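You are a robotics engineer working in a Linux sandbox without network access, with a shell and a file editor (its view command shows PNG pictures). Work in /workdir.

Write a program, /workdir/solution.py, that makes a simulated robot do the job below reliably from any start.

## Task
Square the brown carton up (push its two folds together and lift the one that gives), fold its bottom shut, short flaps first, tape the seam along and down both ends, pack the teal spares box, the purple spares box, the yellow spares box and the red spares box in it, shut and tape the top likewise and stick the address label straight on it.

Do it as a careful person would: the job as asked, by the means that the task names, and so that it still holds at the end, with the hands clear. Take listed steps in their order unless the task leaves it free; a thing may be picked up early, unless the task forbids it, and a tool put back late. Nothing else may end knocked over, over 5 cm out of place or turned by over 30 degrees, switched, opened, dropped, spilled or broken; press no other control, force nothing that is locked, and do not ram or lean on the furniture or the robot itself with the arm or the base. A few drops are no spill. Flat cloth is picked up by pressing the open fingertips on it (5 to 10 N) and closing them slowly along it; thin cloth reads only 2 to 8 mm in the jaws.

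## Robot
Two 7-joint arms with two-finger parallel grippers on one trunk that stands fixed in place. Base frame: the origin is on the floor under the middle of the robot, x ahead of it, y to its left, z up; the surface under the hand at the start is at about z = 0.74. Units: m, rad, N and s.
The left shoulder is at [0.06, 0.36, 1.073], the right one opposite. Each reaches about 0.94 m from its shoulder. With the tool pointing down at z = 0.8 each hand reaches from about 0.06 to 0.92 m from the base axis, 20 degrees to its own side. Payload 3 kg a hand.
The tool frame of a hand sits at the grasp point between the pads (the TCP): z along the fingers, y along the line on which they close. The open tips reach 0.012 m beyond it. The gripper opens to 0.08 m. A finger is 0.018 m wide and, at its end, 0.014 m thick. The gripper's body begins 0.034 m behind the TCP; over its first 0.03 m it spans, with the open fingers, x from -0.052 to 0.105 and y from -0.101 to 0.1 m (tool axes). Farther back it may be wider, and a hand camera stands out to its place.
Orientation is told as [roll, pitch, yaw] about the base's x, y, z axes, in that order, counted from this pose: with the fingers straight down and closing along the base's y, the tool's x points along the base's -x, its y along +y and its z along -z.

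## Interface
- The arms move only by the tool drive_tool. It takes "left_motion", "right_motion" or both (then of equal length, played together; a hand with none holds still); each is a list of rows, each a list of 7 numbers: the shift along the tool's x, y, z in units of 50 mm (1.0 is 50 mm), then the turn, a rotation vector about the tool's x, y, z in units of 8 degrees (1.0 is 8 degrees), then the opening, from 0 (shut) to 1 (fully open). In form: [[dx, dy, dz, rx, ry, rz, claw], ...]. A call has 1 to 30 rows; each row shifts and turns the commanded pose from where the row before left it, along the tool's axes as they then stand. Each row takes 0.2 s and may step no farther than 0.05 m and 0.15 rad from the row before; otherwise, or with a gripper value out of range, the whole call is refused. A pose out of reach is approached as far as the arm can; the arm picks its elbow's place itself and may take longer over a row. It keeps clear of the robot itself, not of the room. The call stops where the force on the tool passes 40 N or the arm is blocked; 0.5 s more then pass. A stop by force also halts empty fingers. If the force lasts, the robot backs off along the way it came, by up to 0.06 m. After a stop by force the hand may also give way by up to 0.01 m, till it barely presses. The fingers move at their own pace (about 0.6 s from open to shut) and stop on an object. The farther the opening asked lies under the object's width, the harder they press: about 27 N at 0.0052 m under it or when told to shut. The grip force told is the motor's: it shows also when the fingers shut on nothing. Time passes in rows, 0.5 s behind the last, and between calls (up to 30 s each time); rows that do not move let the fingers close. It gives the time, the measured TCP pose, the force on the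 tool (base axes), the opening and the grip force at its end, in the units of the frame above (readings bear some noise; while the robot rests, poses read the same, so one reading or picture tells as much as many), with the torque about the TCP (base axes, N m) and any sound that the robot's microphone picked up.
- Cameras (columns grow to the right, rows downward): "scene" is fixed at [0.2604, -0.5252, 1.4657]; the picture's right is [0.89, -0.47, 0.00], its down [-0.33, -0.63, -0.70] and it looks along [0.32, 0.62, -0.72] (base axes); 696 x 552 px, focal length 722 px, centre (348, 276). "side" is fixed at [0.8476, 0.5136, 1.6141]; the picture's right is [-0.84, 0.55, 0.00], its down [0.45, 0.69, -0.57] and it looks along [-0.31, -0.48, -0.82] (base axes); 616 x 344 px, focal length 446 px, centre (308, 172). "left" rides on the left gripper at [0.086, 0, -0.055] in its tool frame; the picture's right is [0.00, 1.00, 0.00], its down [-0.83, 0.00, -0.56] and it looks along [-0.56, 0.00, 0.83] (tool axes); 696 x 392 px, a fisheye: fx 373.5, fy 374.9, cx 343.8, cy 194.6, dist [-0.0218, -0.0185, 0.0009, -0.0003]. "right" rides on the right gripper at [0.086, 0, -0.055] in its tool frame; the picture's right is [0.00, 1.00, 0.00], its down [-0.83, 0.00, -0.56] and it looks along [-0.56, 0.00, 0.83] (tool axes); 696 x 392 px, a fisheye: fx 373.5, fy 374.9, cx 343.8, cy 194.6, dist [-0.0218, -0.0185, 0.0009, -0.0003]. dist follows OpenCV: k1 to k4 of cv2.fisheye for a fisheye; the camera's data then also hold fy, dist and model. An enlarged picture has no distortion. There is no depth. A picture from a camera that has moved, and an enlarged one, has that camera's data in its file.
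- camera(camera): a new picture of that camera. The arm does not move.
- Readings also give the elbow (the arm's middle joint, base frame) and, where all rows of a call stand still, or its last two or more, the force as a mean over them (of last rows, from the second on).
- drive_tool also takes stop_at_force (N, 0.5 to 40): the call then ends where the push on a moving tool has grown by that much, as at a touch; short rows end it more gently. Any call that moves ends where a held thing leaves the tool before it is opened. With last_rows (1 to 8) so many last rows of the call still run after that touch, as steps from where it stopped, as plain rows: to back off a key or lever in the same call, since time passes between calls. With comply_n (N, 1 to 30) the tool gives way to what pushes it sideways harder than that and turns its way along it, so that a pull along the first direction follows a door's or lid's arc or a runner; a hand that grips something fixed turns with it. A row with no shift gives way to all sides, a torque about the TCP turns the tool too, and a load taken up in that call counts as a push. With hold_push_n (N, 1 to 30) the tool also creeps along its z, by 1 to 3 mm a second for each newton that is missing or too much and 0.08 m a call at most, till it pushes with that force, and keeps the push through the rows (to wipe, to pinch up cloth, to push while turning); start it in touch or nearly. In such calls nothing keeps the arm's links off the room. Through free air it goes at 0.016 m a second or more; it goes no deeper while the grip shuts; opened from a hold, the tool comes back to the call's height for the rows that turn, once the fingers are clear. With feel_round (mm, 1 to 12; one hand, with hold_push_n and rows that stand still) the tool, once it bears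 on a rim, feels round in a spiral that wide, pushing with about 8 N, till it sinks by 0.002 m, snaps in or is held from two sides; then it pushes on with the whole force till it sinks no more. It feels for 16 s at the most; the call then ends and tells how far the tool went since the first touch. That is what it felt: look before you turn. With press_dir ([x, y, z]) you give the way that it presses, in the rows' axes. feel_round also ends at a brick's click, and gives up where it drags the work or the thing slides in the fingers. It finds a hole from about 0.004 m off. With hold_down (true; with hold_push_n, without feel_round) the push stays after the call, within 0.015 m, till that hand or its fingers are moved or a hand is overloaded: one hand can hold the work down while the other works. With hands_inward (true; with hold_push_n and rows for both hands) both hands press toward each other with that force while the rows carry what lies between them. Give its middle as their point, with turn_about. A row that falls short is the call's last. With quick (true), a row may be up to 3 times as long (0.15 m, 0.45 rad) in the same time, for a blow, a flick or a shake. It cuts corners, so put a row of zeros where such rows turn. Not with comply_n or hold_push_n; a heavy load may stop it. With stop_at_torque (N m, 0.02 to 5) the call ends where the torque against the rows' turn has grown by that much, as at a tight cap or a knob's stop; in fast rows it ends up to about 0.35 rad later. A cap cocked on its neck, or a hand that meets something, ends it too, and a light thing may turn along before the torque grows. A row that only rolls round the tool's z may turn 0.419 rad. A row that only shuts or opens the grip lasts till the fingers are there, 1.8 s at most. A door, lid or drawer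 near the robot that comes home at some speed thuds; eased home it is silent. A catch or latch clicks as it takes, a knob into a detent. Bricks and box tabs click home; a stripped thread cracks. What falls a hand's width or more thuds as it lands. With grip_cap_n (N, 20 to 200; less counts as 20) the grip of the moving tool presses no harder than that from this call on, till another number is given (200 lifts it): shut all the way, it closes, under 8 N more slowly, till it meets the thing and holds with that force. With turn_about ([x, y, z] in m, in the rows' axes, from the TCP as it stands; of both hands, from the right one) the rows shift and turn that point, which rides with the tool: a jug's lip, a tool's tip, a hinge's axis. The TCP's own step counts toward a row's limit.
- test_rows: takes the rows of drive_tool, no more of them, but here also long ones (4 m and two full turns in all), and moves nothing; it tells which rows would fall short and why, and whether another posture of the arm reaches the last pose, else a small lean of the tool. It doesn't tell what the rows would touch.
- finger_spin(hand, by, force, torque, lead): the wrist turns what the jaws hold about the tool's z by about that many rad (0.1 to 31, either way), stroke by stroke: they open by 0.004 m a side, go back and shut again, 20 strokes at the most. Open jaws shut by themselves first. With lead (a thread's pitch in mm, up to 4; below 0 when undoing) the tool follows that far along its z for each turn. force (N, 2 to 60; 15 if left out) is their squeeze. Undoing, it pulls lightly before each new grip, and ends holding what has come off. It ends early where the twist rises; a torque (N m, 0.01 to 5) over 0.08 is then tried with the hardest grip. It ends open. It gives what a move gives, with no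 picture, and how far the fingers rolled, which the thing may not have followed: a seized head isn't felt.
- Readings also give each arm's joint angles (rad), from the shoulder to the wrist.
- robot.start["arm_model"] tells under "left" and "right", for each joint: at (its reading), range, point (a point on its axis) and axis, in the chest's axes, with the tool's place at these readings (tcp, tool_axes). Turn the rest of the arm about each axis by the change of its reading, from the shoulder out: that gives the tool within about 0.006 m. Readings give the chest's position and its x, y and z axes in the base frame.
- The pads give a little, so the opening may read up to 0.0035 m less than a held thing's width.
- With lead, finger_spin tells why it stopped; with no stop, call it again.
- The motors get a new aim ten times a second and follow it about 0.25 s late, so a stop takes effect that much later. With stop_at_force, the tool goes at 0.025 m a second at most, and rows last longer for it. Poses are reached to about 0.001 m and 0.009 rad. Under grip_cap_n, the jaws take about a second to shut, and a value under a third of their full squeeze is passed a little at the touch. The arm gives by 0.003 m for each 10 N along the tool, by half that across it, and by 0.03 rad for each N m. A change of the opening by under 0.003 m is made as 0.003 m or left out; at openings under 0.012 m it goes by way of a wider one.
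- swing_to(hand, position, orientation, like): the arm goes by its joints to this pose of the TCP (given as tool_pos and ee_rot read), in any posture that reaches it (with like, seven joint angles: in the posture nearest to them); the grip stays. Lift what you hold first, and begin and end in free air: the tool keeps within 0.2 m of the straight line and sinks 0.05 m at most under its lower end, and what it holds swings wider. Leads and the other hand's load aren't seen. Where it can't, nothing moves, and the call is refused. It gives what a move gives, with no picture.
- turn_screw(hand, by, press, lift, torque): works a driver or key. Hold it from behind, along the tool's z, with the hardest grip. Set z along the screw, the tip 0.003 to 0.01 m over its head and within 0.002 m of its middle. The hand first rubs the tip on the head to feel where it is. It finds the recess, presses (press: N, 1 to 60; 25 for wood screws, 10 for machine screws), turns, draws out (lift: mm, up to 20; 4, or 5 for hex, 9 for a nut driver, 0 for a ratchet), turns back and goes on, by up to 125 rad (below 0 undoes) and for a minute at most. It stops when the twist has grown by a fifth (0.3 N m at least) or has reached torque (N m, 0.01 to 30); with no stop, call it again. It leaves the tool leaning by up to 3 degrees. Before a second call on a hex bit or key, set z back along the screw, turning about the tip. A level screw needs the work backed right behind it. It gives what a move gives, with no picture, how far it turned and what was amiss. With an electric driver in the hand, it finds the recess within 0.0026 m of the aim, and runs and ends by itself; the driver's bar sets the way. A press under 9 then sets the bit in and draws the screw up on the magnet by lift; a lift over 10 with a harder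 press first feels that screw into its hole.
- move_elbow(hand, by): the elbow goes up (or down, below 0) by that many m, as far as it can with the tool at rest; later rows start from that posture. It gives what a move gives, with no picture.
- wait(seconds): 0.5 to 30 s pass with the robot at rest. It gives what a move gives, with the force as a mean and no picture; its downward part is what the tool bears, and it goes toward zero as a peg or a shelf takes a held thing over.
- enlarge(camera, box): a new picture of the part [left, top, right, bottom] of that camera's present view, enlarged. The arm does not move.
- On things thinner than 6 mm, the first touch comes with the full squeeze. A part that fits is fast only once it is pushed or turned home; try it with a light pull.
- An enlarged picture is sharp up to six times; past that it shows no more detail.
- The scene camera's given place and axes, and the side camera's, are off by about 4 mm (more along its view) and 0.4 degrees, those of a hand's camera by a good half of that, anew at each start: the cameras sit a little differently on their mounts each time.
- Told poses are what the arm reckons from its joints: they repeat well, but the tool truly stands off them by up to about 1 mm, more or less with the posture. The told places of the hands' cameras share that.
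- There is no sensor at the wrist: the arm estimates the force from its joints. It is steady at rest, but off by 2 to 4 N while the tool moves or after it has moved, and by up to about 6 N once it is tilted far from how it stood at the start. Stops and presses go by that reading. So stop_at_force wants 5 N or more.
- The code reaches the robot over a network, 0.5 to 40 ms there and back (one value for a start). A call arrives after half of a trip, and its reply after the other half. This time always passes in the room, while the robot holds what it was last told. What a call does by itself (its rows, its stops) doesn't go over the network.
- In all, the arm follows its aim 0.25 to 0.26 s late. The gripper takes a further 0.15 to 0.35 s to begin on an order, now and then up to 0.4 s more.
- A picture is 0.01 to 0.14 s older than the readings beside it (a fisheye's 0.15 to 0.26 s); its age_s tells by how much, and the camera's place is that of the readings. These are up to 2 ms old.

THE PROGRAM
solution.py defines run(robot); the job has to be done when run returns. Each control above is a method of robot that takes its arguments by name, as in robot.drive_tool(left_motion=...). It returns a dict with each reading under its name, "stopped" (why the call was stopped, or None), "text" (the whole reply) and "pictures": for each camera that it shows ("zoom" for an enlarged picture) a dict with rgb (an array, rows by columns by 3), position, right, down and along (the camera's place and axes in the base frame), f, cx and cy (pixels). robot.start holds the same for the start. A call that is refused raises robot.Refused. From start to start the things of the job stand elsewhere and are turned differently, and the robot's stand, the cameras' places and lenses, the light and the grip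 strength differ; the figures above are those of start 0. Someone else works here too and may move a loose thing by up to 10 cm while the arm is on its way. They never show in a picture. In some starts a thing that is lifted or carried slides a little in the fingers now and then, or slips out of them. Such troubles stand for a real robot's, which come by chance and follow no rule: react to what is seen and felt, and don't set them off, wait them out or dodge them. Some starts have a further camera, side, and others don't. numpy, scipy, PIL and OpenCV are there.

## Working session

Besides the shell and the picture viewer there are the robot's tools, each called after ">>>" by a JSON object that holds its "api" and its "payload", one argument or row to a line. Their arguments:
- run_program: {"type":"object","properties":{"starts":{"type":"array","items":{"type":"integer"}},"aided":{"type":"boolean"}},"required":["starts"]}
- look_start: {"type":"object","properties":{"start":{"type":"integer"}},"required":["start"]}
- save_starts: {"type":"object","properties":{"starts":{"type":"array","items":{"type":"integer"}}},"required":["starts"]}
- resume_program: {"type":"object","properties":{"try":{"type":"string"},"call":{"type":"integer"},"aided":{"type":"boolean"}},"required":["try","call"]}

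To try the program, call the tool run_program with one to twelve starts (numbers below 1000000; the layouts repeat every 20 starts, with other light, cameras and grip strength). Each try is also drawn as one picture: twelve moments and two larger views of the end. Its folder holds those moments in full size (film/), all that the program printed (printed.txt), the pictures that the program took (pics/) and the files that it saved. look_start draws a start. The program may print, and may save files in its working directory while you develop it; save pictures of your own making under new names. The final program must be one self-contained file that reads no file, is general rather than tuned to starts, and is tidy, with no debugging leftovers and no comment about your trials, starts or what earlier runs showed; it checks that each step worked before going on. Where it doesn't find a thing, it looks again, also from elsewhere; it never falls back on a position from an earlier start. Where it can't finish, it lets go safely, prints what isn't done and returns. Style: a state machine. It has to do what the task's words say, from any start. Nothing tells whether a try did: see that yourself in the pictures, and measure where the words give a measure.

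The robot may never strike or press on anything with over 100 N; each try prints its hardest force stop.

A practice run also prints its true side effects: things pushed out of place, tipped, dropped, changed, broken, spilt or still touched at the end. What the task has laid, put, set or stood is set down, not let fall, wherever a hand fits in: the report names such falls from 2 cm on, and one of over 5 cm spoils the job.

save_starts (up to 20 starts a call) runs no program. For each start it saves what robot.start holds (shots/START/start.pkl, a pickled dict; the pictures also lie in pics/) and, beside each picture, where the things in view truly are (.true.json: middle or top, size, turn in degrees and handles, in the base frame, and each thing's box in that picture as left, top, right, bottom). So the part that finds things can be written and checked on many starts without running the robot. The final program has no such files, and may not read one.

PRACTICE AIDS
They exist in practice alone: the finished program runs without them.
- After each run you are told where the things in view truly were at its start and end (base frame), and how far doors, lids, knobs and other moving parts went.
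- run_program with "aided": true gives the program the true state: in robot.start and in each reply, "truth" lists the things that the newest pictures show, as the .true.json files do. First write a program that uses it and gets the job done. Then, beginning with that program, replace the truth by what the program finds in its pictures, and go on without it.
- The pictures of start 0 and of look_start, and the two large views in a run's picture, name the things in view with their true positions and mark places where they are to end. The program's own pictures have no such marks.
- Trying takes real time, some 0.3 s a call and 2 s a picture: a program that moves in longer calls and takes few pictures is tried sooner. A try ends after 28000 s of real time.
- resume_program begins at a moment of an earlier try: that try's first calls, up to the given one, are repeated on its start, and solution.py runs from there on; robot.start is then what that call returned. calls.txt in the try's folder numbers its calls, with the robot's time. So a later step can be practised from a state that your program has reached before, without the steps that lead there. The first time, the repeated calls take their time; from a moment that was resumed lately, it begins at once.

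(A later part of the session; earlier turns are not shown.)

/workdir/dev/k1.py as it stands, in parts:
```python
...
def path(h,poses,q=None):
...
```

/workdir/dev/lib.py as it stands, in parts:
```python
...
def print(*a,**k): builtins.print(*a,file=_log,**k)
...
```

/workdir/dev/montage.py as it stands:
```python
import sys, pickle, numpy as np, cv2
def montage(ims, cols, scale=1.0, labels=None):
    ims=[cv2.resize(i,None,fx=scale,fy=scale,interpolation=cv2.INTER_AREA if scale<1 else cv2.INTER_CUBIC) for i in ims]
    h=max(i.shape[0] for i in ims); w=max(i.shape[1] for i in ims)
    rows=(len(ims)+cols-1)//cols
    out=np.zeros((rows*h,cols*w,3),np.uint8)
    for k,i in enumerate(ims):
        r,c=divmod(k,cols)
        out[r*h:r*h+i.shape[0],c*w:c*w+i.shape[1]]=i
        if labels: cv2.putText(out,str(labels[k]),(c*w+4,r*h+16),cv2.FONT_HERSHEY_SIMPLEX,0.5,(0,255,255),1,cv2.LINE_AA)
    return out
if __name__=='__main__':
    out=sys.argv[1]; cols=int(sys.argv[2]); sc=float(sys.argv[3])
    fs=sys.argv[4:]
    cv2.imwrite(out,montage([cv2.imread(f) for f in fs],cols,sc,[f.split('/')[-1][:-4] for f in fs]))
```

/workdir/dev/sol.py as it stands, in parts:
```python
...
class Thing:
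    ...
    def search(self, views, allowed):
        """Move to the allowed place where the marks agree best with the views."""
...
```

>>> {"api": "run_program", "payload": {
  "starts": [0,1,2,3,4,9],
  "aided": true
}}

```text
start 0: the program ran to its end; ended at 334 s after 187 calls; force stops 0; side effects: none; picture: runs/079_start0/film.png
truly, at the start (base frame, m): brown carton middle [0.511, 0.056, 0.742], turned -79.0 degrees; teal spares box middle [0.474, 0.426, 0.76], turned 50.0 degrees; brown carton inside top [0.467, 0.048, 0.823], turned -79.0 degrees; purple spares box middle [0.495, 0.276, 0.761], turned -171.0 degrees; yellow spares box middle [0.4, 0.311, 0.756], turned 1.0 degrees; red spares box middle [0.685, 0.182, 0.752], turned 68.0 degrees; address label middle [0.673, 0.317, 0.815], turned -72.0 degrees; brown carton back wall middle [0.541, -0.101, 0.751], turned to 178.0 degrees (shut 90.0, open 0.0); brown carton back top flap middle [0.631, -0.084, 0.751], turned to 0.0 degrees (shut 90.0, open 0.0); brown carton left wall middle [0.506, 0.085, 0.748], turned to 2.0 degrees (shut 90.0, open 0.0); brown carton front top flap middle [0.601, 0.073, 0.742], turned to 0.0 degrees (shut 90.0, open 0.0); brown carton left top flap middle [0.591, 0.102, 0.748], turned to 0.0 degrees (shut 90.0, open 0.0); brown carton right wall middle [0.546, -0.131, 0.745], turned to 2.0 degrees (shut 90.0, open 0.0); brown carton right top flap middle [0.632, -0.115, 0.745], turned to -0.0 degrees (shut 90.0, open 0.0); brown carton back bottom flap middle [0.451, -0.118, 0.751], turned to 0.0 degrees (shut 90.0, open 0.0); brown carton front bottom flap middle [0.421, 0.039, 0.742], turned to 0.0 degrees (shut 90.0, open 0.0)
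truly, at the end (base frame, m): brown carton middle [0.481, 0.215, 0.765], turned -78.0 degrees; teal spares box middle [0.48, 0.411, 0.76], turned 91.0 degrees; brown carton inside top [0.441, 0.189, 0.845], turned -78.0 degrees; purple spares box middle [0.479, 0.337, 0.761], turned -168.0 degrees; yellow spares box middle [0.4, 0.311, 0.756], turned 1.0 degrees; red spares box middle [0.703, 0.152, 0.752], turned 68.0 degrees; address label middle [0.673, 0.317, 0.815], turned -72.0 degrees; brown carton left top flap middle [0.558, 0.275, 0.837], turned to 0.0 degrees (shut 90.0, open 0.0); brown carton left wall middle [0.472, 0.256, 0.837], turned to 46.0 degrees (shut 90.0, open 0.0); brown carton left bottom flap middle [0.387, 0.237, 0.837], turned to 0.0 degrees (shut 90.0, open 0.0); brown carton back top flap middle [0.599, 0.104, 0.858], turned to 0.1 degrees (shut 90.0, open 0.0); brown carton back wall middle [0.51, 0.084, 0.858], turned to 134.0 degrees (shut 90.0, open 0.0); brown carton front top flap middle [0.57, 0.235, 0.765], turned to -0.0 degrees (shut 90.0, open 0.0); red tape gun middle [0.541, -0.42, 0.769], turned 23.0 degrees; brown carton back bottom flap middle [0.421, 0.065, 0.858], turned to 0.0 degrees (shut 90.0, open 0.0); label feeder middle [0.698, 0.325, 0.777], turned -72.0 degrees
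truly, parts that move: brown carton back wall turns from 90 (shut) to 0 (open) degrees: 178 at the start, 47.4 to 178 on the way, 134 at the end; brown carton back top flap turns from 90 (shut) to 0 (open) degrees: 0 at the start, 0 to 0.1 on the way, 0.1 at the end; brown carton left wall turns from 90 (shut) to 0 (open) degrees: 2 at the start, 2 to 132.6 on the way, 46 at the end; brown carton front top flap turns from 90 (shut) to 0 (open) degrees: 0 at the start, 0 to 0 on the way, -0 at the end; brown carton left top flap turns from 90 (shut) to 0 (open) degrees: 0 at the start, 0 to 0 on the way, 0 at the end; brown carton right wall turns from 90 (shut) to 0 (open) degrees: 2 at the start, 2 to 132.6 on the way, 46 at the end; brown carton right top flap turns from 90 (shut) to 0 (open) degrees: -0 at the start, -0 to -0 on the way, -0 at the end; brown carton back bottom flap turns from 90 (shut) to 0 (open) degrees: 0 at the start, 0 to 0 on the way, 0 at the end
square: a pose was out of reach
clear: not found: FlatCarton, Box, Box
clear: not found: FlatCarton, Box, Box
clear: not found: FlatCarton, Box, Box
clear: not found: FlatCarton, Box, Box
Not done: square the carton up, fold its bottom shut, tape its bottom, pack the boxes, fold its top shut, tape its top, stick the label on

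start 1: the program ran to its end; ended at 839 s after 365 calls; force stops 4, the hardest at 59 N; side effects: none; picture: runs/079_start1/film.png
truly, at the start (base frame, m): brown carton middle [0.577, -0.007, 0.742], turned -83.0 degrees; teal spares box middle [0.458, 0.153, 0.76], turned -83.0 degrees; brown carton inside top [0.533, -0.012, 0.823], turned -83.0 degrees; purple spares box middle [0.585, 0.186, 0.761], turned 115.0 degrees; yellow spares box middle [0.684, 0.206, 0.756], turned 177.0 degrees; red spares box middle [0.471, 0.288, 0.752], turned -43.0 degrees; address label middle [0.766, 0.226, 0.815], turned -88.0 degrees; brown carton front bottom flap middle [0.487, -0.017, 0.742], turned to 0.0 degrees (shut 90.0, open 0.0); brown carton left bottom flap middle [0.487, 0.013, 0.748], turned to 0.0 degrees (shut 90.0, open 0.0); brown carton back bottom flap middle [0.505, -0.176, 0.751], turned to 0.0 degrees (shut 90.0, open 0.0); brown carton left wall middle [0.574, 0.023, 0.748], turned to 2.0 degrees (shut 90.0, open 0.0); brown carton right bottom flap middle [0.513, -0.206, 0.745], turned to -0.0 degrees (shut 90.0, open 0.0); brown carton back wall middle [0.596, -0.165, 0.751], turned to 178.0 degrees (shut 90.0, open 0.0); brown carton right wall middle [0.599, -0.196, 0.745], turned to 2.0 degrees (shut 90.0, open 0.0); brown carton left top flap middle [0.661, 0.033, 0.748], turned to 0.0 degrees (shut 90.0, open 0.0); brown carton front top flap middle [0.668, 0.004, 0.742], turned to 0.0 degrees (shut 90.0, open 0.0)
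truly, at the end (base frame, m): brown carton middle [0.484, 0.01, 0.792], turned 29.0 degrees; teal spares box middle [0.544, -0.094, 0.763], turned -151.0 degrees; brown carton inside top [0.524, -0.061, 0.748], turned 29.0 degrees; purple spares box middle [0.506, -0.025, 0.765], turned -151.0 degrees; yellow spares box middle [0.51, -0.03, 0.802], turned -151.0 degrees; red spares box middle [0.548, -0.099, 0.796], turned 29.0 degrees; address label middle [0.766, 0.226, 0.815], turned -88.0 degrees; brown carton back top flap middle [0.569, -0.131, 0.884], turned to -1.6 degrees (shut 90.0, open 0.0); brown carton left top flap middle [0.463, -0.093, 0.839], turned to 90.1 degrees (shut 90.0, open 0.0); brown carton back wall middle [0.568, -0.13, 0.792], turned to 91.9 degrees (shut 90.0, open 0.0); red tape gun middle [0.614, -0.422, 0.769], turned 13.0 degrees; brown carton front top flap middle [0.489, 0.002, 0.883], turned to 13.5 degrees (shut 90.0, open 0.0); brown carton left wall middle [0.429, -0.114, 0.792], turned to 88.1 degrees (shut 90.0, open 0.0); brown carton right top flap middle [0.59, -0.026, 0.845], turned to 81.5 degrees (shut 90.0, open 0.0); brown carton back bottom flap middle [0.548, -0.095, 0.742], turned to 90.0 degrees (shut 90.0, open 0.0); brown carton left bottom flap middle [0.463, -0.093, 0.745], turned to 89.8 degrees (shut 90.0, open 0.0)
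truly, parts that move: brown carton front bottom flap turns from 90 (shut) to 0 (open) degrees: 0 at the start, -27.2 to 90.3 on the way, 90.1 at the end; brown carton left bottom flap turns from 90 (shut) to 0 (open) degrees: 0 at the start, 0 to 143.8 on the way, 89.8 at the end; brown carton back bottom flap turns from 90 (shut) to 0 (open) degrees: 0 at the start, -28 to 90.3 on the way, 90 at the end; brown carton left wall turns from 90 (shut) to 0 (open) degrees: 2 at the start, 2 to 131.9 on the way, 88.1 at the end; brown carton right bottom flap turns from 90 (shut) to 0 (open) degrees: -0 at the start, -0 to 140.6 on the way, 89.8 at the end; brown carton back wall turns from 90 (shut) to 0 (open) degrees: 178 at the start, 48.1 to 178 on the way, 91.9 at the end; brown carton right wall turns from 90 (shut) to 0 (open) degrees: 2 at the start, 2 to 131.9 on the way, 88.1 at the end; brown carton left top flap turns from 90 (shut) to 0 (open) degrees: 0 at the start, 0 to 148.5 on the way, 90.1 at the end
fold_long: stopped in row 15 (left hand): the force on the tool passed its limit at 52 N (the readings are from after the stop); the commanded pose is now the measured one
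fold_long: stopped in row 15 (left hand): the force on the tool passed its limit at 59 N (the readings are from after the stop); the commanded pose is now the measured one
fold_long: stopped in row 15 (left hand): the force on the tool passed its limit at 53 N (the readings are from after the stop); the commanded pose is now the measured one
fold_long: stopped in row 15 (left hand): the force on the tool passed its limit at 55 N (the readings are from after the stop); the commanded pose is now the measured one
Not done: fold its top shut, tape its top, stick the label on

start 2: the program ran to its end; ended at 129 s after 78 calls; force stops 0; side effects: none; picture: runs/079_start2/film.png
truly, at the start (base frame, m): brown carton middle [0.623, -0.043, 0.742], turned -70.0 degrees; teal spares box middle [0.466, 0.112, 0.76], turned -63.0 degrees; brown carton inside top [0.581, -0.059, 0.823], turned -70.0 degrees; purple spares box middle [0.603, 0.148, 0.761], turned -128.0 degrees; yellow spares box middle [0.533, 0.342, 0.756], turned -135.0 degrees; red spares box middle [0.463, 0.212, 0.752], turned -95.0 degrees; address label middle [0.721, 0.169, 0.815], turned -73.0 degrees; brown carton back wall middle [0.678, -0.193, 0.751], turned to 178.0 degrees (shut 90.0, open 0.0); brown carton back bottom flap middle [0.592, -0.225, 0.751], turned to 0.0 degrees (shut 90.0, open 0.0); brown carton right wall middle [0.688, -0.222, 0.745], turned to 2.0 degrees (shut 90.0, open 0.0); brown carton right bottom flap middle [0.606, -0.252, 0.745], turned to -0.0 degrees (shut 90.0, open 0.0); brown carton back top flap middle [0.764, -0.162, 0.751], turned to 0.0 degrees (shut 90.0, open 0.0); brown carton right top flap middle [0.77, -0.191, 0.745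], turned to -0.0 degrees (shut 90.0, open 0.0); red tape gun middle [0.662, -0.431, 0.769], turned 6.0 degrees; brown carton front bottom flap middle [0.537, -0.075, 0.742], turned to 0.0 degrees (shut 90.0, open 0.0); brown carton left wall middle [0.612, -0.015, 0.748], turned to 2.0 degrees (shut 90.0, open 0.0)
truly, at the end (base frame, m): teal spares box middle [0.466, 0.112, 0.76], turned -63.0 degrees; brown carton inside top [0.573, -0.036, 0.823], turned -70.0 degrees; purple spares box middle [0.603, 0.148, 0.761], turned -128.0 degrees; yellow spares box middle [0.533, 0.342, 0.756], turned -135.0 degrees; red spares box middle [0.463, 0.212, 0.752], turned -95.0 degrees; address label middle [0.721, 0.169, 0.815], turned -73.0 degrees; brown carton right wall middle [0.673, -0.176, 0.801], turned to 47.0 degrees (shut 90.0, open 0.0); brown carton back wall middle [0.653, -0.123, 0.863], turned to 133.0 degrees (shut 90.0, open 0.0); brown carton right bottom flap middle [0.591, -0.207, 0.801], turned to -0.0 degrees (shut 90.0, open 0.0); brown carton back top flap middle [0.739, -0.091, 0.863], turned to 0.1 degrees (shut 90.0, open 0.0); brown carton back bottom flap middle [0.568, -0.155, 0.863], turned to 0.1 degrees (shut 90.0, open 0.0); brown carton left wall middle [0.595, 0.032, 0.804], turned to 47.0 degrees (shut 90.0, open 0.0); brown carton left bottom flap middle [0.513, 0.002, 0.804], turned to 0.0 degrees (shut 90.0, open 0.0); brown carton left top flap middle [0.677, 0.063, 0.804], turned to 0.0 degrees (shut 90.0, open 0.0); brown carton front top flap middle [0.701, 0.011, 0.742], turned to 0.3 degrees (shut 90.0, open 0.0); brown carton front bottom flap middle [0.53, -0.053, 0.742], turned to 0.3 degrees (shut 90.0, open 0.0)
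truly, parts that move: brown carton back wall turns from 90 (shut) to 0 (open) degrees: 178 at the start, 68.7 to 178 on the way, 133 at the end; brown carton back bottom flap turns from 90 (shut) to 0 (open) degrees: 0 at the start, 0 to 0.1 on the way, 0.1 at the end; brown carton right wall turns from 90 (shut) to 0 (open) degrees: 2 at the start, 2 to 111.3 on the way, 47 at the end; brown carton right bottom flap turns from 90 (shut) to 0 (open) degrees: -0 at the start, -0 to -0 on the way, -0 at the end; brown carton back top flap turns from 90 (shut) to 0 (open) degrees: 0 at the start, 0 to 0.1 on the way, 0.1 at the end; brown carton right top flap turns from 90 (shut) to 0 (open) degrees: -0 at the start, -0 to -0 on the way, -0 at the end; brown carton front bottom flap turns from 90 (shut) to 0 (open) degrees: 0 at the start, 0 to 0.3 on the way, 0.3 at the end; brown carton left wall turns from 90 (shut) to 0 (open) degrees: 2 at the start, 2 to 111.3 on the way, 47 at the end
square: stopped in row 23 (left hand): the arm was blocked (forearm on something outside); the commanded pose is now the measured one
letting go: stopped in row 4 (left hand): the arm was blocked (forearm on something outside); the commanded pose is now the measured one
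letting go: stopped in row 6 (left hand): the arm was blocked; the commanded pose is now the measured one
letting go: stopped in row 3 (left hand): the arm was blocked; the commanded pose is now the measured one
Not done: square the carton up, fold its bottom shut, tape its bottom, pack the boxes, fold its top shut, tape its top, stick the label on

start 3: the program ran to its end; ended at 1085 s after 486 calls; force stops 0; side effects: none; picture: runs/079_start3/film.png
truly, at the start (base frame, m): brown carton middle [0.573, -0.035, 0.742], turned -90.0 degrees; teal spares box middle [0.443, 0.155, 0.76], turned 22.0 degrees; brown carton inside top [0.528, -0.035, 0.823], turned -90.0 degrees; purple spares box middle [0.586, 0.351, 0.761], turned 36.0 degrees; yellow spares box middle [0.432, 0.286, 0.756], turned 140.0 degrees; red spares box middle [0.776, 0.099, 0.752], turned 77.0 degrees; address label middle [0.73, 0.215, 0.815], turned -90.0 degrees; brown carton back bottom flap middle [0.482, -0.195, 0.751], turned to 0.0 degrees (shut 90.0, open 0.0); brown carton back wall middle [0.573, -0.195, 0.751], turned to 178.0 degrees (shut 90.0, open 0.0); brown carton right bottom flap middle [0.486, -0.225, 0.745], turned to -0.0 degrees (shut 90.0, open 0.0); brown carton right wall middle [0.573, -0.225, 0.745], turned to 2.0 degrees (shut 90.0, open 0.0); brown carton front bottom flap middle [0.482, -0.035, 0.742], turned to 0.0 degrees (shut 90.0, open 0.0); brown carton left bottom flap middle [0.486, -0.005, 0.748], turned to 0.0 degrees (shut 90.0, open 0.0); brown carton back top flap middle [0.664, -0.195, 0.751], turned to 0.0 degrees (shut 90.0, open 0.0); brown carton left wall middle [0.573, -0.005, 0.748], turned to 2.0 degrees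 (shut 90.0, open 0.0); brown carton right top flap middle [0.661, -0.225, 0.745], turned to -0.0 degrees (shut 90.0, open 0.0)
truly, at the end (base frame, m): brown carton middle [0.494, -0.027, 0.792], turned 29.0 degrees; teal spares box middle [0.552, -0.133, 0.763], turned 29.0 degrees; brown carton inside top [0.533, -0.099, 0.748], turned 29.0 degrees; purple spares box middle [0.517, -0.065, 0.764], turned -151.0 degrees; yellow spares box middle [0.519, -0.07, 0.801], turned -61.0 degrees; red spares box middle [0.555, -0.135, 0.796], turned -150.0 degrees; address label middle [0.524, -0.06, 0.845], turned -61.0 degrees; brown carton back top flap middle [0.554, -0.135, 0.843], turned to 90.0 degrees (shut 90.0, open 0.0); brown carton left top flap middle [0.471, -0.133, 0.839], turned to 90.0 degrees (shut 90.0, open 0.0); brown carton back wall middle [0.574, -0.17, 0.792], turned to 90.5 degrees (shut 90.0, open 0.0); brown carton front top flap middle [0.514, -0.063, 0.843], turned to 90.3 degrees (shut 90.0, open 0.0); brown carton left wall middle [0.436, -0.153, 0.792], turned to 89.5 degrees (shut 90.0, open 0.0); brown carton right top flap middle [0.597, -0.065, 0.839], turned to 90.4 degrees (shut 90.0, open 0.0); red tape gun middle [0.605, -0.435, 0.769], turned 11.0 degrees; brown carton back bottom flap middle [0.554, -0.135, 0.742], turned to 90.0 degrees (shut 90.0, open 0.0); brown carton left bottom flap middle [0.471, -0.133, 0.745], turned to 89.7 degrees (shut 90.0, open 0.0)
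truly, parts that move: brown carton back bottom flap turns from 90 (shut) to 0 (open) degrees: 0 at the start, -28.3 to 90.3 on the way, 90 at the end; brown carton back wall turns from 90 (shut) to 0 (open) degrees: 178 at the start, 47.4 to 178 on the way, 90.5 at the end; brown carton right bottom flap turns from 90 (shut) to 0 (open) degrees: -0 at the start, -0 to 144.7 on the way, 89.7 at the end; brown carton right wall turns from 90 (shut) to 0 (open) degrees: 2 at the start, 2 to 132.6 on the way, 89.5 at the end; brown carton front bottom flap turns from 90 (shut) to 0 (open) degrees: 0 at the start, -27.5 to 90.3 on the way, 90 at the end; brown carton left bottom flap turns from 90 (shut) to 0 (open) degrees: 0 at the start, 0 to 140.9 on the way, 89.7 at the end; brown carton back top flap turns from 90 (shut) to 0 (open) degrees: 0 at the start, -35.6 to 90.3 on the way, 90 at the end; brown carton left wall turns from 90 (shut) to 0 (open) degrees: 2 at the start, 2 to 132.6 on the way, 89.5 at the end
clear: a pose was out of reach
clear: a pose was out of reach
pack: the purple box does not go in

start 4: the program ran to its end; ended at 1006 s after 442 calls; force stops 0; side effects: none; picture: runs/079_start4/film.png
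truly, at the start (base frame, m): brown carton middle [0.526, 0.041, 0.742], turned -102.0 degrees; teal spares box middle [0.444, 0.299, 0.76], turned -165.0 degrees; brown carton inside top [0.482, 0.051, 0.823], turned -102.0 degrees; purple spares box middle [0.394, 0.177, 0.761], turned 153.0 degrees; yellow spares box middle [0.61, 0.413, 0.756], turned 3.0 degrees; red spares box middle [0.551, 0.23, 0.752], turned -14.0 degrees; address label middle [0.702, 0.186, 0.815], turned -72.0 degrees; brown carton back top flap middle [0.582, -0.134, 0.751], turned to 0.0 degrees (shut 90.0, open 0.0); brown carton right top flap middle [0.571, -0.163, 0.745], turned to -0.0 degrees (shut 90.0, open 0.0); brown carton back wall middle [0.492, -0.115, 0.751], turned to 178.0 degrees (shut 90.0, open 0.0); brown carton right wall middle [0.486, -0.145, 0.745], turned to 2.0 degrees (shut 90.0, open 0.0); brown carton front top flap middle [0.615, 0.022, 0.742], turned to 0.0 degrees (shut 90.0, open 0.0); brown carton left top flap middle [0.618, 0.052, 0.748], turned to 0.0 degrees (shut 90.0, open 0.0); brown carton back bottom flap middle [0.403, -0.096, 0.751], turned to 0.0 degrees (shut 90.0, open 0.0); brown carton right bottom flap middle [0.4, -0.126, 0.745], turned to -0.0 degrees (shut 90.0, open 0.0); brown carton left wall middle [0.532, 0.071, 0.748], turned to 2.0 degrees (shut 90.0, open 0.0)
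truly, at the end (base frame, m): brown carton middle [0.495, -0.017, 0.792], turned 27.0 degrees; teal spares box middle [0.551, -0.124, 0.763], turned -152.0 degrees; brown carton inside top [0.533, -0.09, 0.748], turned 27.0 degrees; purple spares box middle [0.514, -0.055, 0.764], turned 28.0 degrees; red spares box middle [0.555, -0.128, 0.796], turned 28.0 degrees; address label middle [0.519, -0.052, 0.845], turned -62.0 degrees; brown carton back top flap middle [0.553, -0.126, 0.843], turned to 90.0 degrees (shut 90.0, open 0.0); brown carton left top flap middle [0.47, -0.122, 0.839], turned to 90.0 degrees (shut 90.0, open 0.0); brown carton back wall middle [0.572, -0.162, 0.792], turned to 90.6 degrees (shut 90.0, open 0.0); brown carton front top flap middle [0.514, -0.053, 0.843], turned to 90.3 degrees (shut 90.0, open 0.0); brown carton left wall middle [0.434, -0.141, 0.792], turned to 89.4 degrees (shut 90.0, open 0.0); brown carton right top flap middle [0.597, -0.057, 0.839], turned to 90.0 degrees (shut 90.0, open 0.0); red tape gun middle [0.615, -0.417, 0.769], turned -11.0 degrees; label feeder middle [0.727, 0.194, 0.777], turned -72.0 degrees; brown carton back bottom flap middle [0.553, -0.126, 0.742], turned to 90.0 degrees (shut 90.0, open 0.0); brown carton left bottom flap middle [0.47, -0.122, 0.745], turned to 89.7 degrees (shut 90.0, open 0.0)
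truly, parts that move: brown carton back top flap turns from 90 (shut) to 0 (open) degrees: 0 at the start, -35.8 to 90.3 on the way, 90 at the end; brown carton right top flap turns from 90 (shut) to 0 (open) degrees: -0 at the start, -0 to 144.2 on the way, 90 at the end; brown carton back wall turns from 90 (shut) to 0 (open) degrees: 178 at the start, 47.6 to 178 on the way, 90.6 at the end; brown carton right wall turns from 90 (shut) to 0 (open) degrees: 2 at the start, 2 to 132.4 on the way, 89.4 at the end; brown carton front top flap turns from 90 (shut) to 0 (open) degrees: 0 at the start, -35.1 to 90.3 on the way, 90.3 at the end; brown carton left top flap turns from 90 (shut) to 0 (open) degrees: 0 at the start, 0 to 140.3 on the way, 90 at the end; brown carton back bottom flap turns from 90 (shut) to 0 (open) degrees: 0 at the start, -27.1 to 90.3 on the way, 90 at the end; brown carton right bottom flap turns from 90 (shut) to 0 (open) degrees: -0 at the start, -0 to 140.3 on the way, 89.7 at the end

start 9: the program ran to its end; ended at 480 s after 206 calls; force stops 0; side effects: none; picture: runs/079_start9/film.png
truly, at the start (base frame, m): brown carton middle [0.483, -0.061, 0.742], turned -90.0 degrees; teal spares box middle [0.356, 0.342, 0.76], turned -24.0 degrees; brown carton inside top [0.439, -0.061, 0.823], turned -90.0 degrees; purple spares box middle [0.37, 0.115, 0.761], turned -103.0 degrees; yellow spares box middle [0.443, 0.244, 0.756], turned 66.0 degrees; red spares box middle [0.545, 0.331, 0.752], turned 161.0 degrees; address label middle [0.556, 0.165, 0.815], turned -78.0 degrees; brown carton back wall middle [0.482, -0.221, 0.751], turned to 178.0 degrees (shut 90.0, open 0.0); brown carton back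 top flap middle [0.574, -0.222, 0.751], turned to 0.0 degrees (shut 90.0, open 0.0); brown carton right wall middle [0.482, -0.251, 0.745], turned to 2.0 degrees (shut 90.0, open 0.0); brown carton back bottom flap middle [0.391, -0.221, 0.751], turned to 0.0 degrees (shut 90.0, open 0.0); brown carton left wall middle [0.484, -0.031, 0.748], turned to 2.0 degrees (shut 90.0, open 0.0); label feeder middle [0.582, 0.171, 0.777], turned -78.0 degrees; brown carton right top flap middle [0.57, -0.252, 0.745], turned to -0.0 degrees (shut 90.0, open 0.0); brown carton front top flap middle [0.575, -0.062, 0.742], turned to 0.0 degrees (shut 90.0, open 0.0); brown carton right bottom flap middle [0.395, -0.251, 0.745], turned to -0.0 degrees (shut 90.0, open 0.0)
truly, at the end (base frame, m): brown carton middle [0.551, -0.254, 0.905], turned 165.0 degrees; teal spares box middle [0.356, 0.342, 0.76], turned -24.0 degrees; brown carton inside top [0.54, -0.297, 0.824], turned 165.0 degrees; purple spares box middle [0.37, 0.115, 0.761], turned -103.0 degrees; yellow spares box middle [0.443, 0.244, 0.756], turned 66.0 degrees; red spares box middle [0.545, 0.331, 0.752], turned 161.0 degrees; address label middle [0.556, 0.165, 0.815], turned -78.0 degrees; brown carton front bottom flap middle [0.532, -0.326, 0.873], turned to 52.9 degrees (shut 90.0, open 0.0); brown carton front top flap middle [0.575, -0.165, 0.906], turned to -0.4 degrees (shut 90.0, open 0.0); brown carton left bottom flap middle [0.605, -0.317, 0.825], turned to 89.0 degrees (shut 90.0, open 0.0); brown carton right bottom flap middle [0.467, -0.281, 0.822], turned to 88.6 degrees (shut 90.0, open 0.0); brown carton left wall middle [0.656, -0.281, 0.823], turned to 87.6 degrees (shut 90.0, open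 0.0); brown carton right wall middle [0.44, -0.224, 0.823], turned to 87.6 degrees (shut 90.0, open 0.0); brown carton left top flap middle [0.678, -0.197, 0.823], turned to 1.3 degrees (shut 90.0, open 0.0); brown carton right top flap middle [0.462, -0.139, 0.824], turned to -1.0 degrees (shut 90.0, open 0.0); brown carton back bottom flap middle [0.524, -0.33, 0.769], turned to 41.7 degrees (shut 90.0, open 0.0)
truly, parts that move: brown carton back wall turns from 90 (shut) to 0 (open) degrees: 178 at the start, 47.8 to 178 on the way, 92.4 at the end; brown carton back top flap turns from 90 (shut) to 0 (open) degrees: 0 at the start, -0.2 to 4.1 on the way, 4.1 at the end; brown carton right wall turns from 90 (shut) to 0 (open) degrees: 2 at the start, 2 to 132.2 on the way, 87.6 at the end; brown carton back bottom flap turns from 90 (shut) to 0 (open) degrees: 0 at the start, -29.7 to 90.3 on the way, 41.7 at the end; brown carton left wall turns from 90 (shut) to 0 (open) degrees: 2 at the start, 2 to 132.2 on the way, 87.6 at the end; brown carton right top flap turns from 90 (shut) to 0 (open) degrees: -0 at the start, -1 to 0.1 on the way, -1 at the end; brown carton front top flap turns from 90 (shut) to 0 (open) degrees: 0 at the start, -1.3 to 1.7 on the way, -0.4 at the end; brown carton right bottom flap turns from 90 (shut) to 0 (open) degrees: -0 at the start, -0 to 140.2 on the way, 88.6 at the end
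tape: the tape was not cut
tape: the carton is not as it should be
tape: the carton is not as it should be
tape: the carton is not as it should be
Not done: tape its bottom, pack the boxes, fold its top shut, tape its top, stick the label on
```

```bash
cd /workdir; dev/B 6
```

```text
== runs/079_start0 108
[79|130s] square
    90 square:1351 drive_tool   ['left hand out of reach, approached as far as the arm can: row 16 (row 16: joint 3, 7 at its end (1 is at the shoulder); short by 0.006 m
!! square: a pose was out of reach
[96|214s] square
     99 MOVED FlatCarton[0.526 -0.024] [10.7] s0.00 err[28.3 -160.5 -1.3]
[103|228s] clear
     109 MISS FlatCarton[0.526 -0.024] [10.7] s0.16
     109 MISS purple[0.494 0.276] [-80.8] s0.00
     109 MISS yellow[0.398 0.311] [-88.5] s0.00
     115 MISS FlatCarton[0.526 -0.024] [10.7] s0.20
     115 MISS purple[0.494 0.276] [-80.8] s0.00
     115 MISS yellow[0.398 0.311] [-88.5] s0.00
     121 MISS FlatCarton[0.526 -0.024] [10.7] s0.21
     121 MISS purple[0.494 0.276] [-80.8] s0.00
     121 MISS yellow[0.398 0.311] [-88.5] s0.00
!! clear: not found: FlatCarton, Box, Box
[124|255s] clear
     130 MISS FlatCarton[0.526 -0.024] [10.7] s0.19
     130 MISS purple[0.494 0.276] [-80.8] s0.00
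     130 MISS yellow[0.398 0.311] [-88.5] s0.00
     136 MISS FlatCarton[0.526 -0.024] [10.7] s0.20
     136 MISS purple[0.494 0.276] [-80.8] s0.00
     136 MISS yellow[0.398 0.311] [-88.5] s0.00
     142 MISS FlatCarton[0.526 -0.024] [10.7] s0.31
     142 MISS purple[0.494 0.276] [-80.8] s0.36
== runs/079_start1 280
[321|748s] fold_long
    326 fold_long:1420 drive_tool  stopped in row 15 (left hand): the force on the tool passed its limit at 52 N (the readings are from 
!! fold_long: stopped in row 15 (left hand): the force on the tool passed its limit at 52 N (the readings are from after the stop); the commanded pose is now the measured
[332|770s] fold_long
    337 fold_long:1420 drive_tool  stopped in row 15 (left hand): the force on the tool passed its limit at 59 N (the readings are from 
!! fold_long: stopped in row 15 (left hand): the force on the tool passed its limit at 59 N (the readings are from after the stop); the commanded pose is now the measured
[343|793s] fold_long
    348 fold_long:1420 drive_tool  stopped in row 15 (left hand): the force on the tool passed its limit at 53 N (the readings are from 
!! fold_long: stopped in row 15 (left hand): the force on the tool passed its limit at 53 N (the readings are from after the stop); the commanded pose is now the measured
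[354|816s] fold_long
    359 fold_long:1420 drive_tool  stopped in row 15 (left hand): the force on the tool passed its limit at 55 N (the readings are from 
!! fold_long: stopped in row 15 (left hand): the force on the tool passed its limit at 55 N (the readings are from after the stop); the commanded pose is now the measured
!! Not done: fold its top shut, tape its top, stick the label on
END done 4 {'fold_long': 4} 839s
== runs/079_start2 50
[0|0s] survey
     12 MISS teal[0.464 0.113] [24.6] s0.54
     12 MISS purple[0.6 0.146] [-37.8] s0.52
     12 MISS red[0.46 0.208] [-4.7] s0.54
[63|97s] square
    72 square:1348 drive_tool  stopped in row 23 (left hand): the arm was blocked (forearm on something outside); the commanded pos 
!! square: stopped in row 23 (left hand): the arm was blocked (forearm on something outside); the commanded pose is now the measured one
    74 let_go:1056 drive_tool ['thud']  
    75 rest:231 drive_tool  stopped in row 4 (left hand): the arm was blocked (forearm on something outside); the commanded pose 
!! letting go: stopped in row 4 (left hand): the arm was blocked (forearm on something outside); the commanded pose is now the measured one
    76 let_go:1055 drive_tool  stopped in row 6 (left hand): the arm was blocked; the commanded pose is now the measured one 
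!! letting go: stopped in row 6 (left hand): the arm was blocked; the commanded pose is now the measured one
    78 let_go:1056 drive_tool  stopped in row 3 (left hand): the arm was blocked; the commanded pose is now the measured one 
!! letting go: stopped in row 3 (left hand): the arm was blocked; the commanded pose is now the measured one
!! Not done: square the carton up, fold its bottom shut, tape its bottom, pack the boxes, fold its top shut, tape its top, stick the label on
END done 0 {'square': 1} 129s
== runs/079_start3 372
[16|26s] clear
    23 look:1072 drive_tool   ['left hand out of reach, approached as far as the arm can: row 17 (row 17: the arm is stretched; short by 0.007 m and 0.035 rad)']
!! clear: a pose was out of reach
[27|44s] clear
    34 look:1072 drive_tool   ['left hand out of reach, approached as far as the arm can: row 17 (row 17: the arm is stretched; short by 0.005 m and 0.035 rad)']
!! clear: a pose was out of reach
[120|294s] fold_long
     123 MISS Carton/So[0.537 -0.095] [29.0 0.0 80.0 80.0 -12.0 -12.0] s0.06
[255|588s] pack
    276 pack:1551 drive_tool  stopped in row 12 (left hand): the force on the tool changed by as much as was asked; the commanded  
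!! pack: the purple box does not go in
    282 put_down:1152 drive_tool  stopped in row 3 (left hand): the force on the tool changed by as much as was asked; the commanded p 
[476|1073s] finish
END done 7 {'clear': 2, 'pack': 1} 1085s
== runs/079_start4 342
[16|27s] clear
    31 put_down:1152 drive_tool  stopped in row 6 (left hand): the force on the tool changed by as much as was asked; the commanded p 
[344|798s] tape
    374 roll:1455 drive_tool ['rip, snap, rip']  
[432|994s] finish
END done 7 {} 1006s
== runs/079_start9 152
[0|0s] survey
     12 MISS Gun[0.545 -0.459] [14.2] s0.52
     12 MISS yellow[0.441 0.239] [67.8] s0.55
[20|30s] clear
    37 put_down:1152 drive_tool  stopped in row 7 (right hand): the force on the tool changed by as much as was asked; the commanded  
[117|280s] fold_long
     120 MISS Carton/So[0.486 -0.172] [28.0 0.0 80.0 80.0 -12.0 -12.0] s0.11
[131|327s] tape
!! tape: the tape was not cut
    173 put_down:1152 drive_tool  stopped in row 5 (right hand): the force on the tool changed by as much as was asked; the commanded  
[179|435s] tape
     182 MISS Carton/So[0.483 -0.172] [26.0 0.0 85.0 85.0 50.0 50.0] s0.26
     185 MISS Carton/So[0.483 -0.172] [26.0 0.0 85.0 85.0 50.0 50.0] s0.13
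!! tape: the carton is not as it should be
[188|450s] tape
     191 MISS Carton/So[0.483 -0.172] [26.0 0.0 85.0 85.0 50.0 50.0] s0.24
     194 MISS Carton/So[0.483 -0.172] [26.0 0.0 85.0 85.0 50.0 50.0] s0.25
!! tape: the carton is not as it should be
[197|465s] tape
     200 MISS Carton/So[0.483 -0.172] [26.0 0.0 85.0 85.0 50.0 50.0] s0.25
     203 MISS Carton/So[0.483 -0.172] [26.0 0.0 85.0 85.0 50.0 50.0] s0.24
!! tape: the carton is not as it should be
!! Not done: tape its bottom, pack the boxes, fold its top shut, tape its top, stick the label on
END done 2 {'tape': 4} 480s
```

```bash
cd /workdir && cat > dev/T <<'EOF'
#!/bin/bash
# T run start from to [q]: trace lines
cd /workdir; awk -v a=$3 -v b=$4 '$1>=a&&$1<=b' runs/$(printf %03d $1)_start$2/trace.txt | if [ -z "$5" ]; then sed -E 's/ q\[[^]]*\] el\[[^]]*\]//g'; else sed -E 's/F\[[^]]*\] T\[[^]]*\] //g'; fi | sed -E 's/^([0-9]+) [0-9]+s ([a-z_]+:[0-9]+>)?/\1 /; s/0\././g' | cut -c1-200
EOF
chmod +x dev/T; grep -E "place|near Gun|find Gun" runs/079_start9/log.txt | cut -c1-150; dev/T 79 9 141 169; python3 - <<'EOF'
import sys,glob,cv2; sys.path.insert(0,'/workdir/dev')
from montage import montage
fs=sorted(glob.glob('/workdir/runs/079_start9/film/*'))[6:10]
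cv2.imwrite('/workdir/v/m.png',montage([cv2.imread(f) for f in fs],2,0.9,[f[-12:] for f in fs]))
EOF
```

```text
     place [0.485 -0.17] [-0.7 -1.2 1.3 -0.4 0.4 -0.1] [1.5 -0.7 -0.7 -0.1 0.3 0.1] Leaflet[0.73 -0.178] [-0.5] s0.95
     30 near Gun[0.545 -0.453] [13.8] s0.62 err[-0.8 0.8 0.8]
     140 near Gun[0.546 -0.473] [15.0] s0.65 err[-0.3 1.5 1.0]
141 pick_up:1132 R[.507 -.5 .839] F[-1.4 -1.1 -.7] T[.08 -.32 .33] w.056  
142 pick_up:1133 R[.506 -.501 .769] F[-1.0 -.2 .0] T[.08 -.08 .5] w.056  
143 pick_up:1135 R[.506 -.501 .769] F[.0 -.7 .3] T[.04 -.09 .37] w.022  
144 pick_up:1138 R[.506 -.501 .829] F[-.7 -.5 -6.7] T[-.06 .01 .2] w.022  
145 tape:1436 L[.456 -.185 1.012] F[-.5 1.0 -.9] T[-.09 -.2 .04] w.0558  
146 tape:1437 L[.456 -.185 .973] F[.0 1.4 4.1] T[-.18 .01 .05] w.056  
147 tape:1438 L[.456 -.186 .937] F[-.5 1.7 15.1] T[-.23 .1 .05] w.0542  
148 tape:1439 R[.615 -.309 1.153] F[-1.6 -1.0 -4.8] T[-.28 -.16 -.43] w.022  
149 tape_far_end:1466 R[.671 -.082 1.074] F[-.8 .2 -4.6] T[-.16 -.04 -.13] w.022  
150 roll:1455 R[.655 -.089 1.058] F[.3 .6 -3.2] T[-.3 -.12 .11] w.022  
151 roll:1455 R[.646 -.094 1.059] F[4.7 2.0 -4.9] T[.43 -.6 -.18] w.022  
152 roll:1455 R[.644 -.094 1.059] F[4.4 3.1 -5.2] T[.63 -.55 -.27] w.0222  
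153 roll:1455 R[.643 -.095 1.105] F[-1.4 .6 -5.7] T[.31 -.1 -.55] w.0222  
154 roll:1455 R[.59 -.12 1.114] F[1.4 2.6 -.9] T[.35 .22 -.12] w.022  
155 tape:1444 L[.458 -.119 .967] F[-2.8 4.6 .4] T[-.14 -.1 .35] w.0798  
156 tape:1446 L[.458 -.12 .938] F[-2.2 1.5 17.2] T[-.07 -.02 .13] w.0794  
157 roll:1455 R[.38 -.222 1.101] F[2.6 1.6 -.3] T[.24 -.16 .05] w.024  
158 roll:1455 R[.255 -.281 1.048] F[.0 1.2 -.3] T[.64 -.29 .21] w.0224  
159 roll:1455 R[.234 -.292 1.039] F[-2.6 -3.0 8.2] T[.47 -.71 .05] w.0228  
160 roll:1455 R[.24 -.289 1.034] F[-2.0 -.8 1.7] T[.45 -.73 -.34] w.0236  
161 roll:1455 R[.24 -.289 .997] F[-2.2 -1.4 4.3] T[.59 -1.05 -.21] w.0286  
162 roll:1455 R[.236 -.291 .996] F[1.1 .4 1.4] T[.91 -.78 .05] w.0288  
163 tape_near_end:1494 R[.288 -.266 1.053] F[-3.3 1.1 4.6] T[.59 -1.11 -.31] w.0316  
164 tape_near_end:1494 R[.291 -.265 1.053] F[-5.1 -.2 5.8] T[.59 -1.04 -.25] w.0316  
165 tape_near_end:1494 R[.294 -.263 1.053] F[-4.3 .4 4.1] T[.91 -1.02 -.29] w.0316  
166 tape_near_end:1494 R[.295 -.263 1.053] F[-4.7 .7 5.9] T[.69 -.91 -.41] w.0316  
167 tape_near_end:1494 R[.297 -.262 1.053] F[-3.6 .1 4.8] T[.65 -1.08 -.35] w.0316  
168 tape_near_end:1494 R[.298 -.261 1.053] F[-3.6 -.2 5.2] T[.59 -1.17 -.32] w.0316  
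169 tape_near_end:1494 R[.301 -.26 1.053] F[-4.3 .1 5.5] T[.52 -1.34 -.32] w.0316  
```

View /workdir/v/m.png

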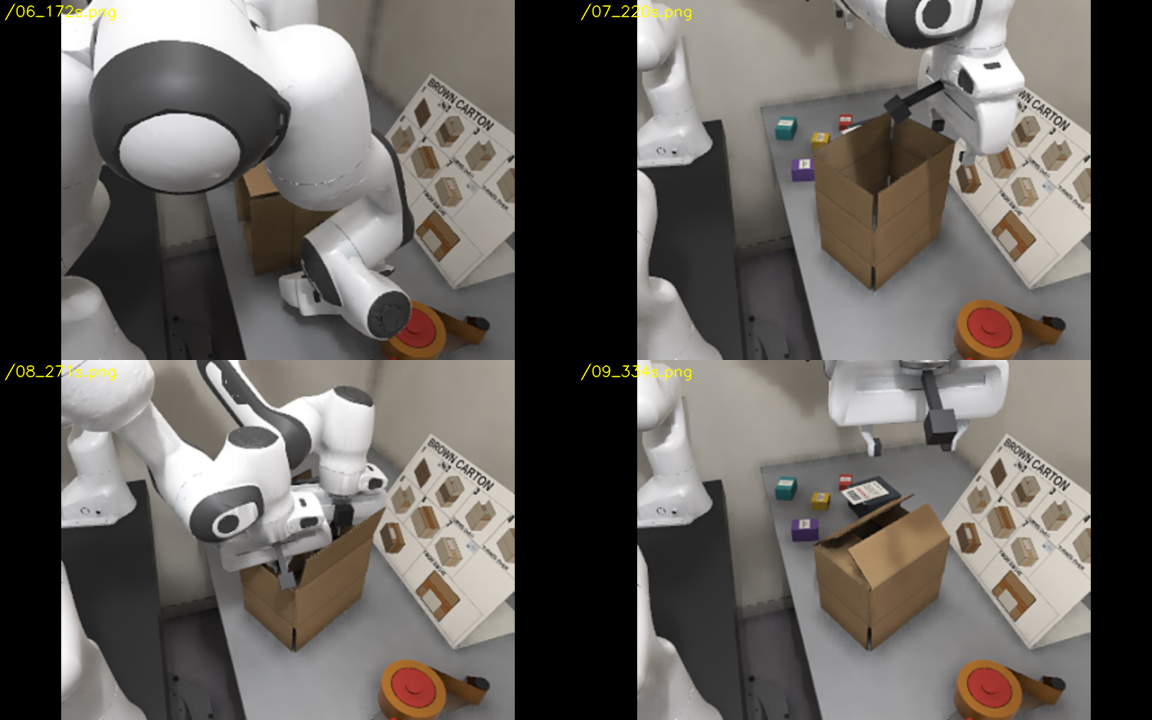

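```bash
cd /workdir && cat > dev/gt.py <<'EOF'
import sys,re,glob,numpy as np
d=glob.glob(f'/workdir/runs/{int(sys.argv[1]):03d}_start{sys.argv[2]}')[0]; a=np.radians(27); X=np.array([np.cos(a),np.sin(a),0]); Y=np.array([-np.sin(a),np.cos(a),0])
out=[]
for l in open(d+'/trace.txt'):
    if not re.search(r'roll:|tape_near_end:\d+ |tape_far_end:\d+ ',l): 
        if out and out[-1]!='\n': out.append('\n') if 'tape:' not in l else 0
        continue
    m=re.search(r'R\[(.*?)\] F\[(.*?)\] T\[(.*?)\] w(\S+)',l); F,T=(np.array(m[i].split(),float) for i in (2,3))
    out.append(f"{l.split()[0]}:{F@X:.0f},{F[2]:.0f},{T@Y:.2f},{float(m[4])*1e3:.1f}{'S' if 'snap' in l else ''}")
print(d[-12:],' '.join(out))
EOF
for a in "72 19" "78 19" "79 1" "79 3" "79 4" "79 9"; do python3 dev/gt.py $a; done; sed -n 143,145p runs/079_start9/calls.txt | cut -c1-300
```

```text
/072_start19 82:2,-2,-0.05,21.8 83:2,-2,0.03,21.8 84:6,-3,-0.47,21.8 85:8,-2,-0.91,21.8 86:8,-2,-0.87,21.8 87:5,10,0.30,21.8 90:3,8,-0.86,22.5 91:2,2,-0.40,22.4 92:2,-2,0.33,21.8 93:-5,-3,1.00,22.0 94:-4,-2,0.90,22.0 95:1,-2,0.25,22.0 96:1,-3,0.18,22.0 97:2,-2,0.13,22.0 98:2,-3,0.22,22.0 99:-0,-2,0.46,22.0S 100:3,-2,0.16,22.0 

/078_start19 321:2,-3,0.07,21.8 322:2,-3,0.00,21.8 323:5,-3,-0.42,21.8 324:7,-3,-0.82,21.8 325:6,-2,-0.63,21.8 326:3,8,0.40,21.8 329:4,8,-0.85,22.4 330:3,1,-0.38,22.2 331:3,-2,0.08,21.8 332:-5,-2,1.00,22.0 333:-3,-1,0.93,22.1 334:1,-3,0.41,22.1 335:2,-4,0.24,22.1 336:1,-4,0.27,22.1 337:1,-3,0.26,22.1 338:-0,-3,0.52,22.1S 339:2,-3,0.23,22.1 

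s/079_start1 129:-0,-4,-0.05,21.9 130:0,-7,0.08,21.9 131:1,-6,-0.41,21.9 132:6,-5,-0.77,22.1 133:3,-4,-0.56,22.1 134:1,6,0.44,21.9 137:-0,4,-0.64,22.9 138:1,-2,-0.20,22.5 139:-1,-4,0.33,21.9 140:-6,-6,0.88,22.2 141:-4,-6,0.81,22.3 142:-1,-6,0.30,22.3 143:2,-6,0.12,22.3 144:1,-5,0.17,22.3 145:-1,-6,0.25,22.3S 146:-1,-7,0.25,22.3 

s/079_start3 152:-4,-6,-0.33,22.0 153:-4,-6,-0.41,22.0 154:-0,-7,-1.03,22.0 155:0,-7,-1.33,22.0 156:1,-6,-1.00,22.0 157:-3,6,0.05,22.0 160:-2,6,-1.71,22.3 161:-5,-2,-0.98,22.1 162:-5,-6,-0.19,22.0 163:-10,-6,0.34,22.0 164:-10,-6,0.22,22.0 165:-4,-7,-0.33,22.0 166:-5,-7,-0.19,22.0 167:-5,-6,-0.13,22.0 168:-6,-8,-0.15,22.0 169:-7,-6,0.21,22.0S 170:-3,-7,-0.22,22.0 
 406:-5,-7,-0.52,22.0 407:-5,-8,-0.48,22.0 408:-4,-7,-0.52,22.0 409:-1,-7,-1.16,22.0 410:-0,-7,-1.35,22.0 411:-2,-4,-0.84,22.0 412:-4,1,-0.07,22.0 415:-2,6,-1.65,22.0 416:-4,-3,-0.76,22.0 417:-8,-7,0.05,22.0 418:-13,-6,0.64,22.0 419:-11,-6,0.54,22.0 420:-6,-7,-0.10,22.0 421:-4,-7,-0.27,22.0 422:-4,-6,-0.22,22.0 423:-9,-6,0.08,22.0S 424:-4,-6,-0.34,22.0 

s/079_start4 140:-1,-5,0.14,21.9 141:-1,-5,0.12,21.9 142:2,-5,-0.29,21.9 143:4,-5,-0.73,22.1 144:3,-6,-0.49,22.1 145:-1,8,0.53,21.9 148:-1,5,-0.60,22.8 149:-1,-2,-0.19,22.3 150:-0,-5,0.35,21.9 151:-7,-5,1.08,22.1 152:-7,-4,0.79,22.1 153:-2,-5,0.30,22.1 154:-2,-6,0.23,22.1 155:-1,-6,0.32,22.1 156:-2,-6,0.27,22.1 157:-3,-5,0.49,22.1 158:-5,-4,0.68,22.1S 159:-1,-5,0.24,22.1 
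 362:-3,-5,0.24,21.9 363:-1,-5,0.17,21.9 364:1,-6,-0.17,21.9 365:4,-6,-0.75,22.1 366:1,-5,-0.54,22.1 367:1,9,0.54,21.9 370:-1,0,-0.25,23.7 371:-2,-2,-0.17,22.3 372:-1,-4,0.48,21.9 373:-7,-4,0.90,22.1 374:-6,-4,1.10,22.1S 375:-0,-5,0.40,22.1 376:-2,-5,0.39,22.1 377:-2,-5,0.30,22.1 378:-2,-5,0.31,22.1 379:-4,-5,0.60,22.1S 380:-0,-6,0.40,22.1 

s/079_start9 149:-1,-5,0.04,22.0 150:1,-3,0.03,22.0 151:5,-5,-0.73,22.0 152:5,-5,-0.78,22.2 153:-1,-6,-0.23,22.2 154:2,-1,0.04,22.0 157:3,-0,-0.25,24.0 158:1,-0,-0.55,22.4 159:-4,8,-0.85,22.8 160:-2,2,-0.85,23.6 161:-3,4,-1.20,28.6 162:1,1,-1.11,28.8 163:-2,5,-1.26,31.6 164:-5,6,-1.19,31.6 165:-4,4,-1.32,31.6 166:-4,6,-1.12,31.6 167:-3,5,-1.26,31.6 168:-3,5,-1.31,31.6 169:-4,6,-1.43,31.6 

143 353.4 s drive_tool
144 355.0 s drive_tool
145 359.0 s drive_tool
```

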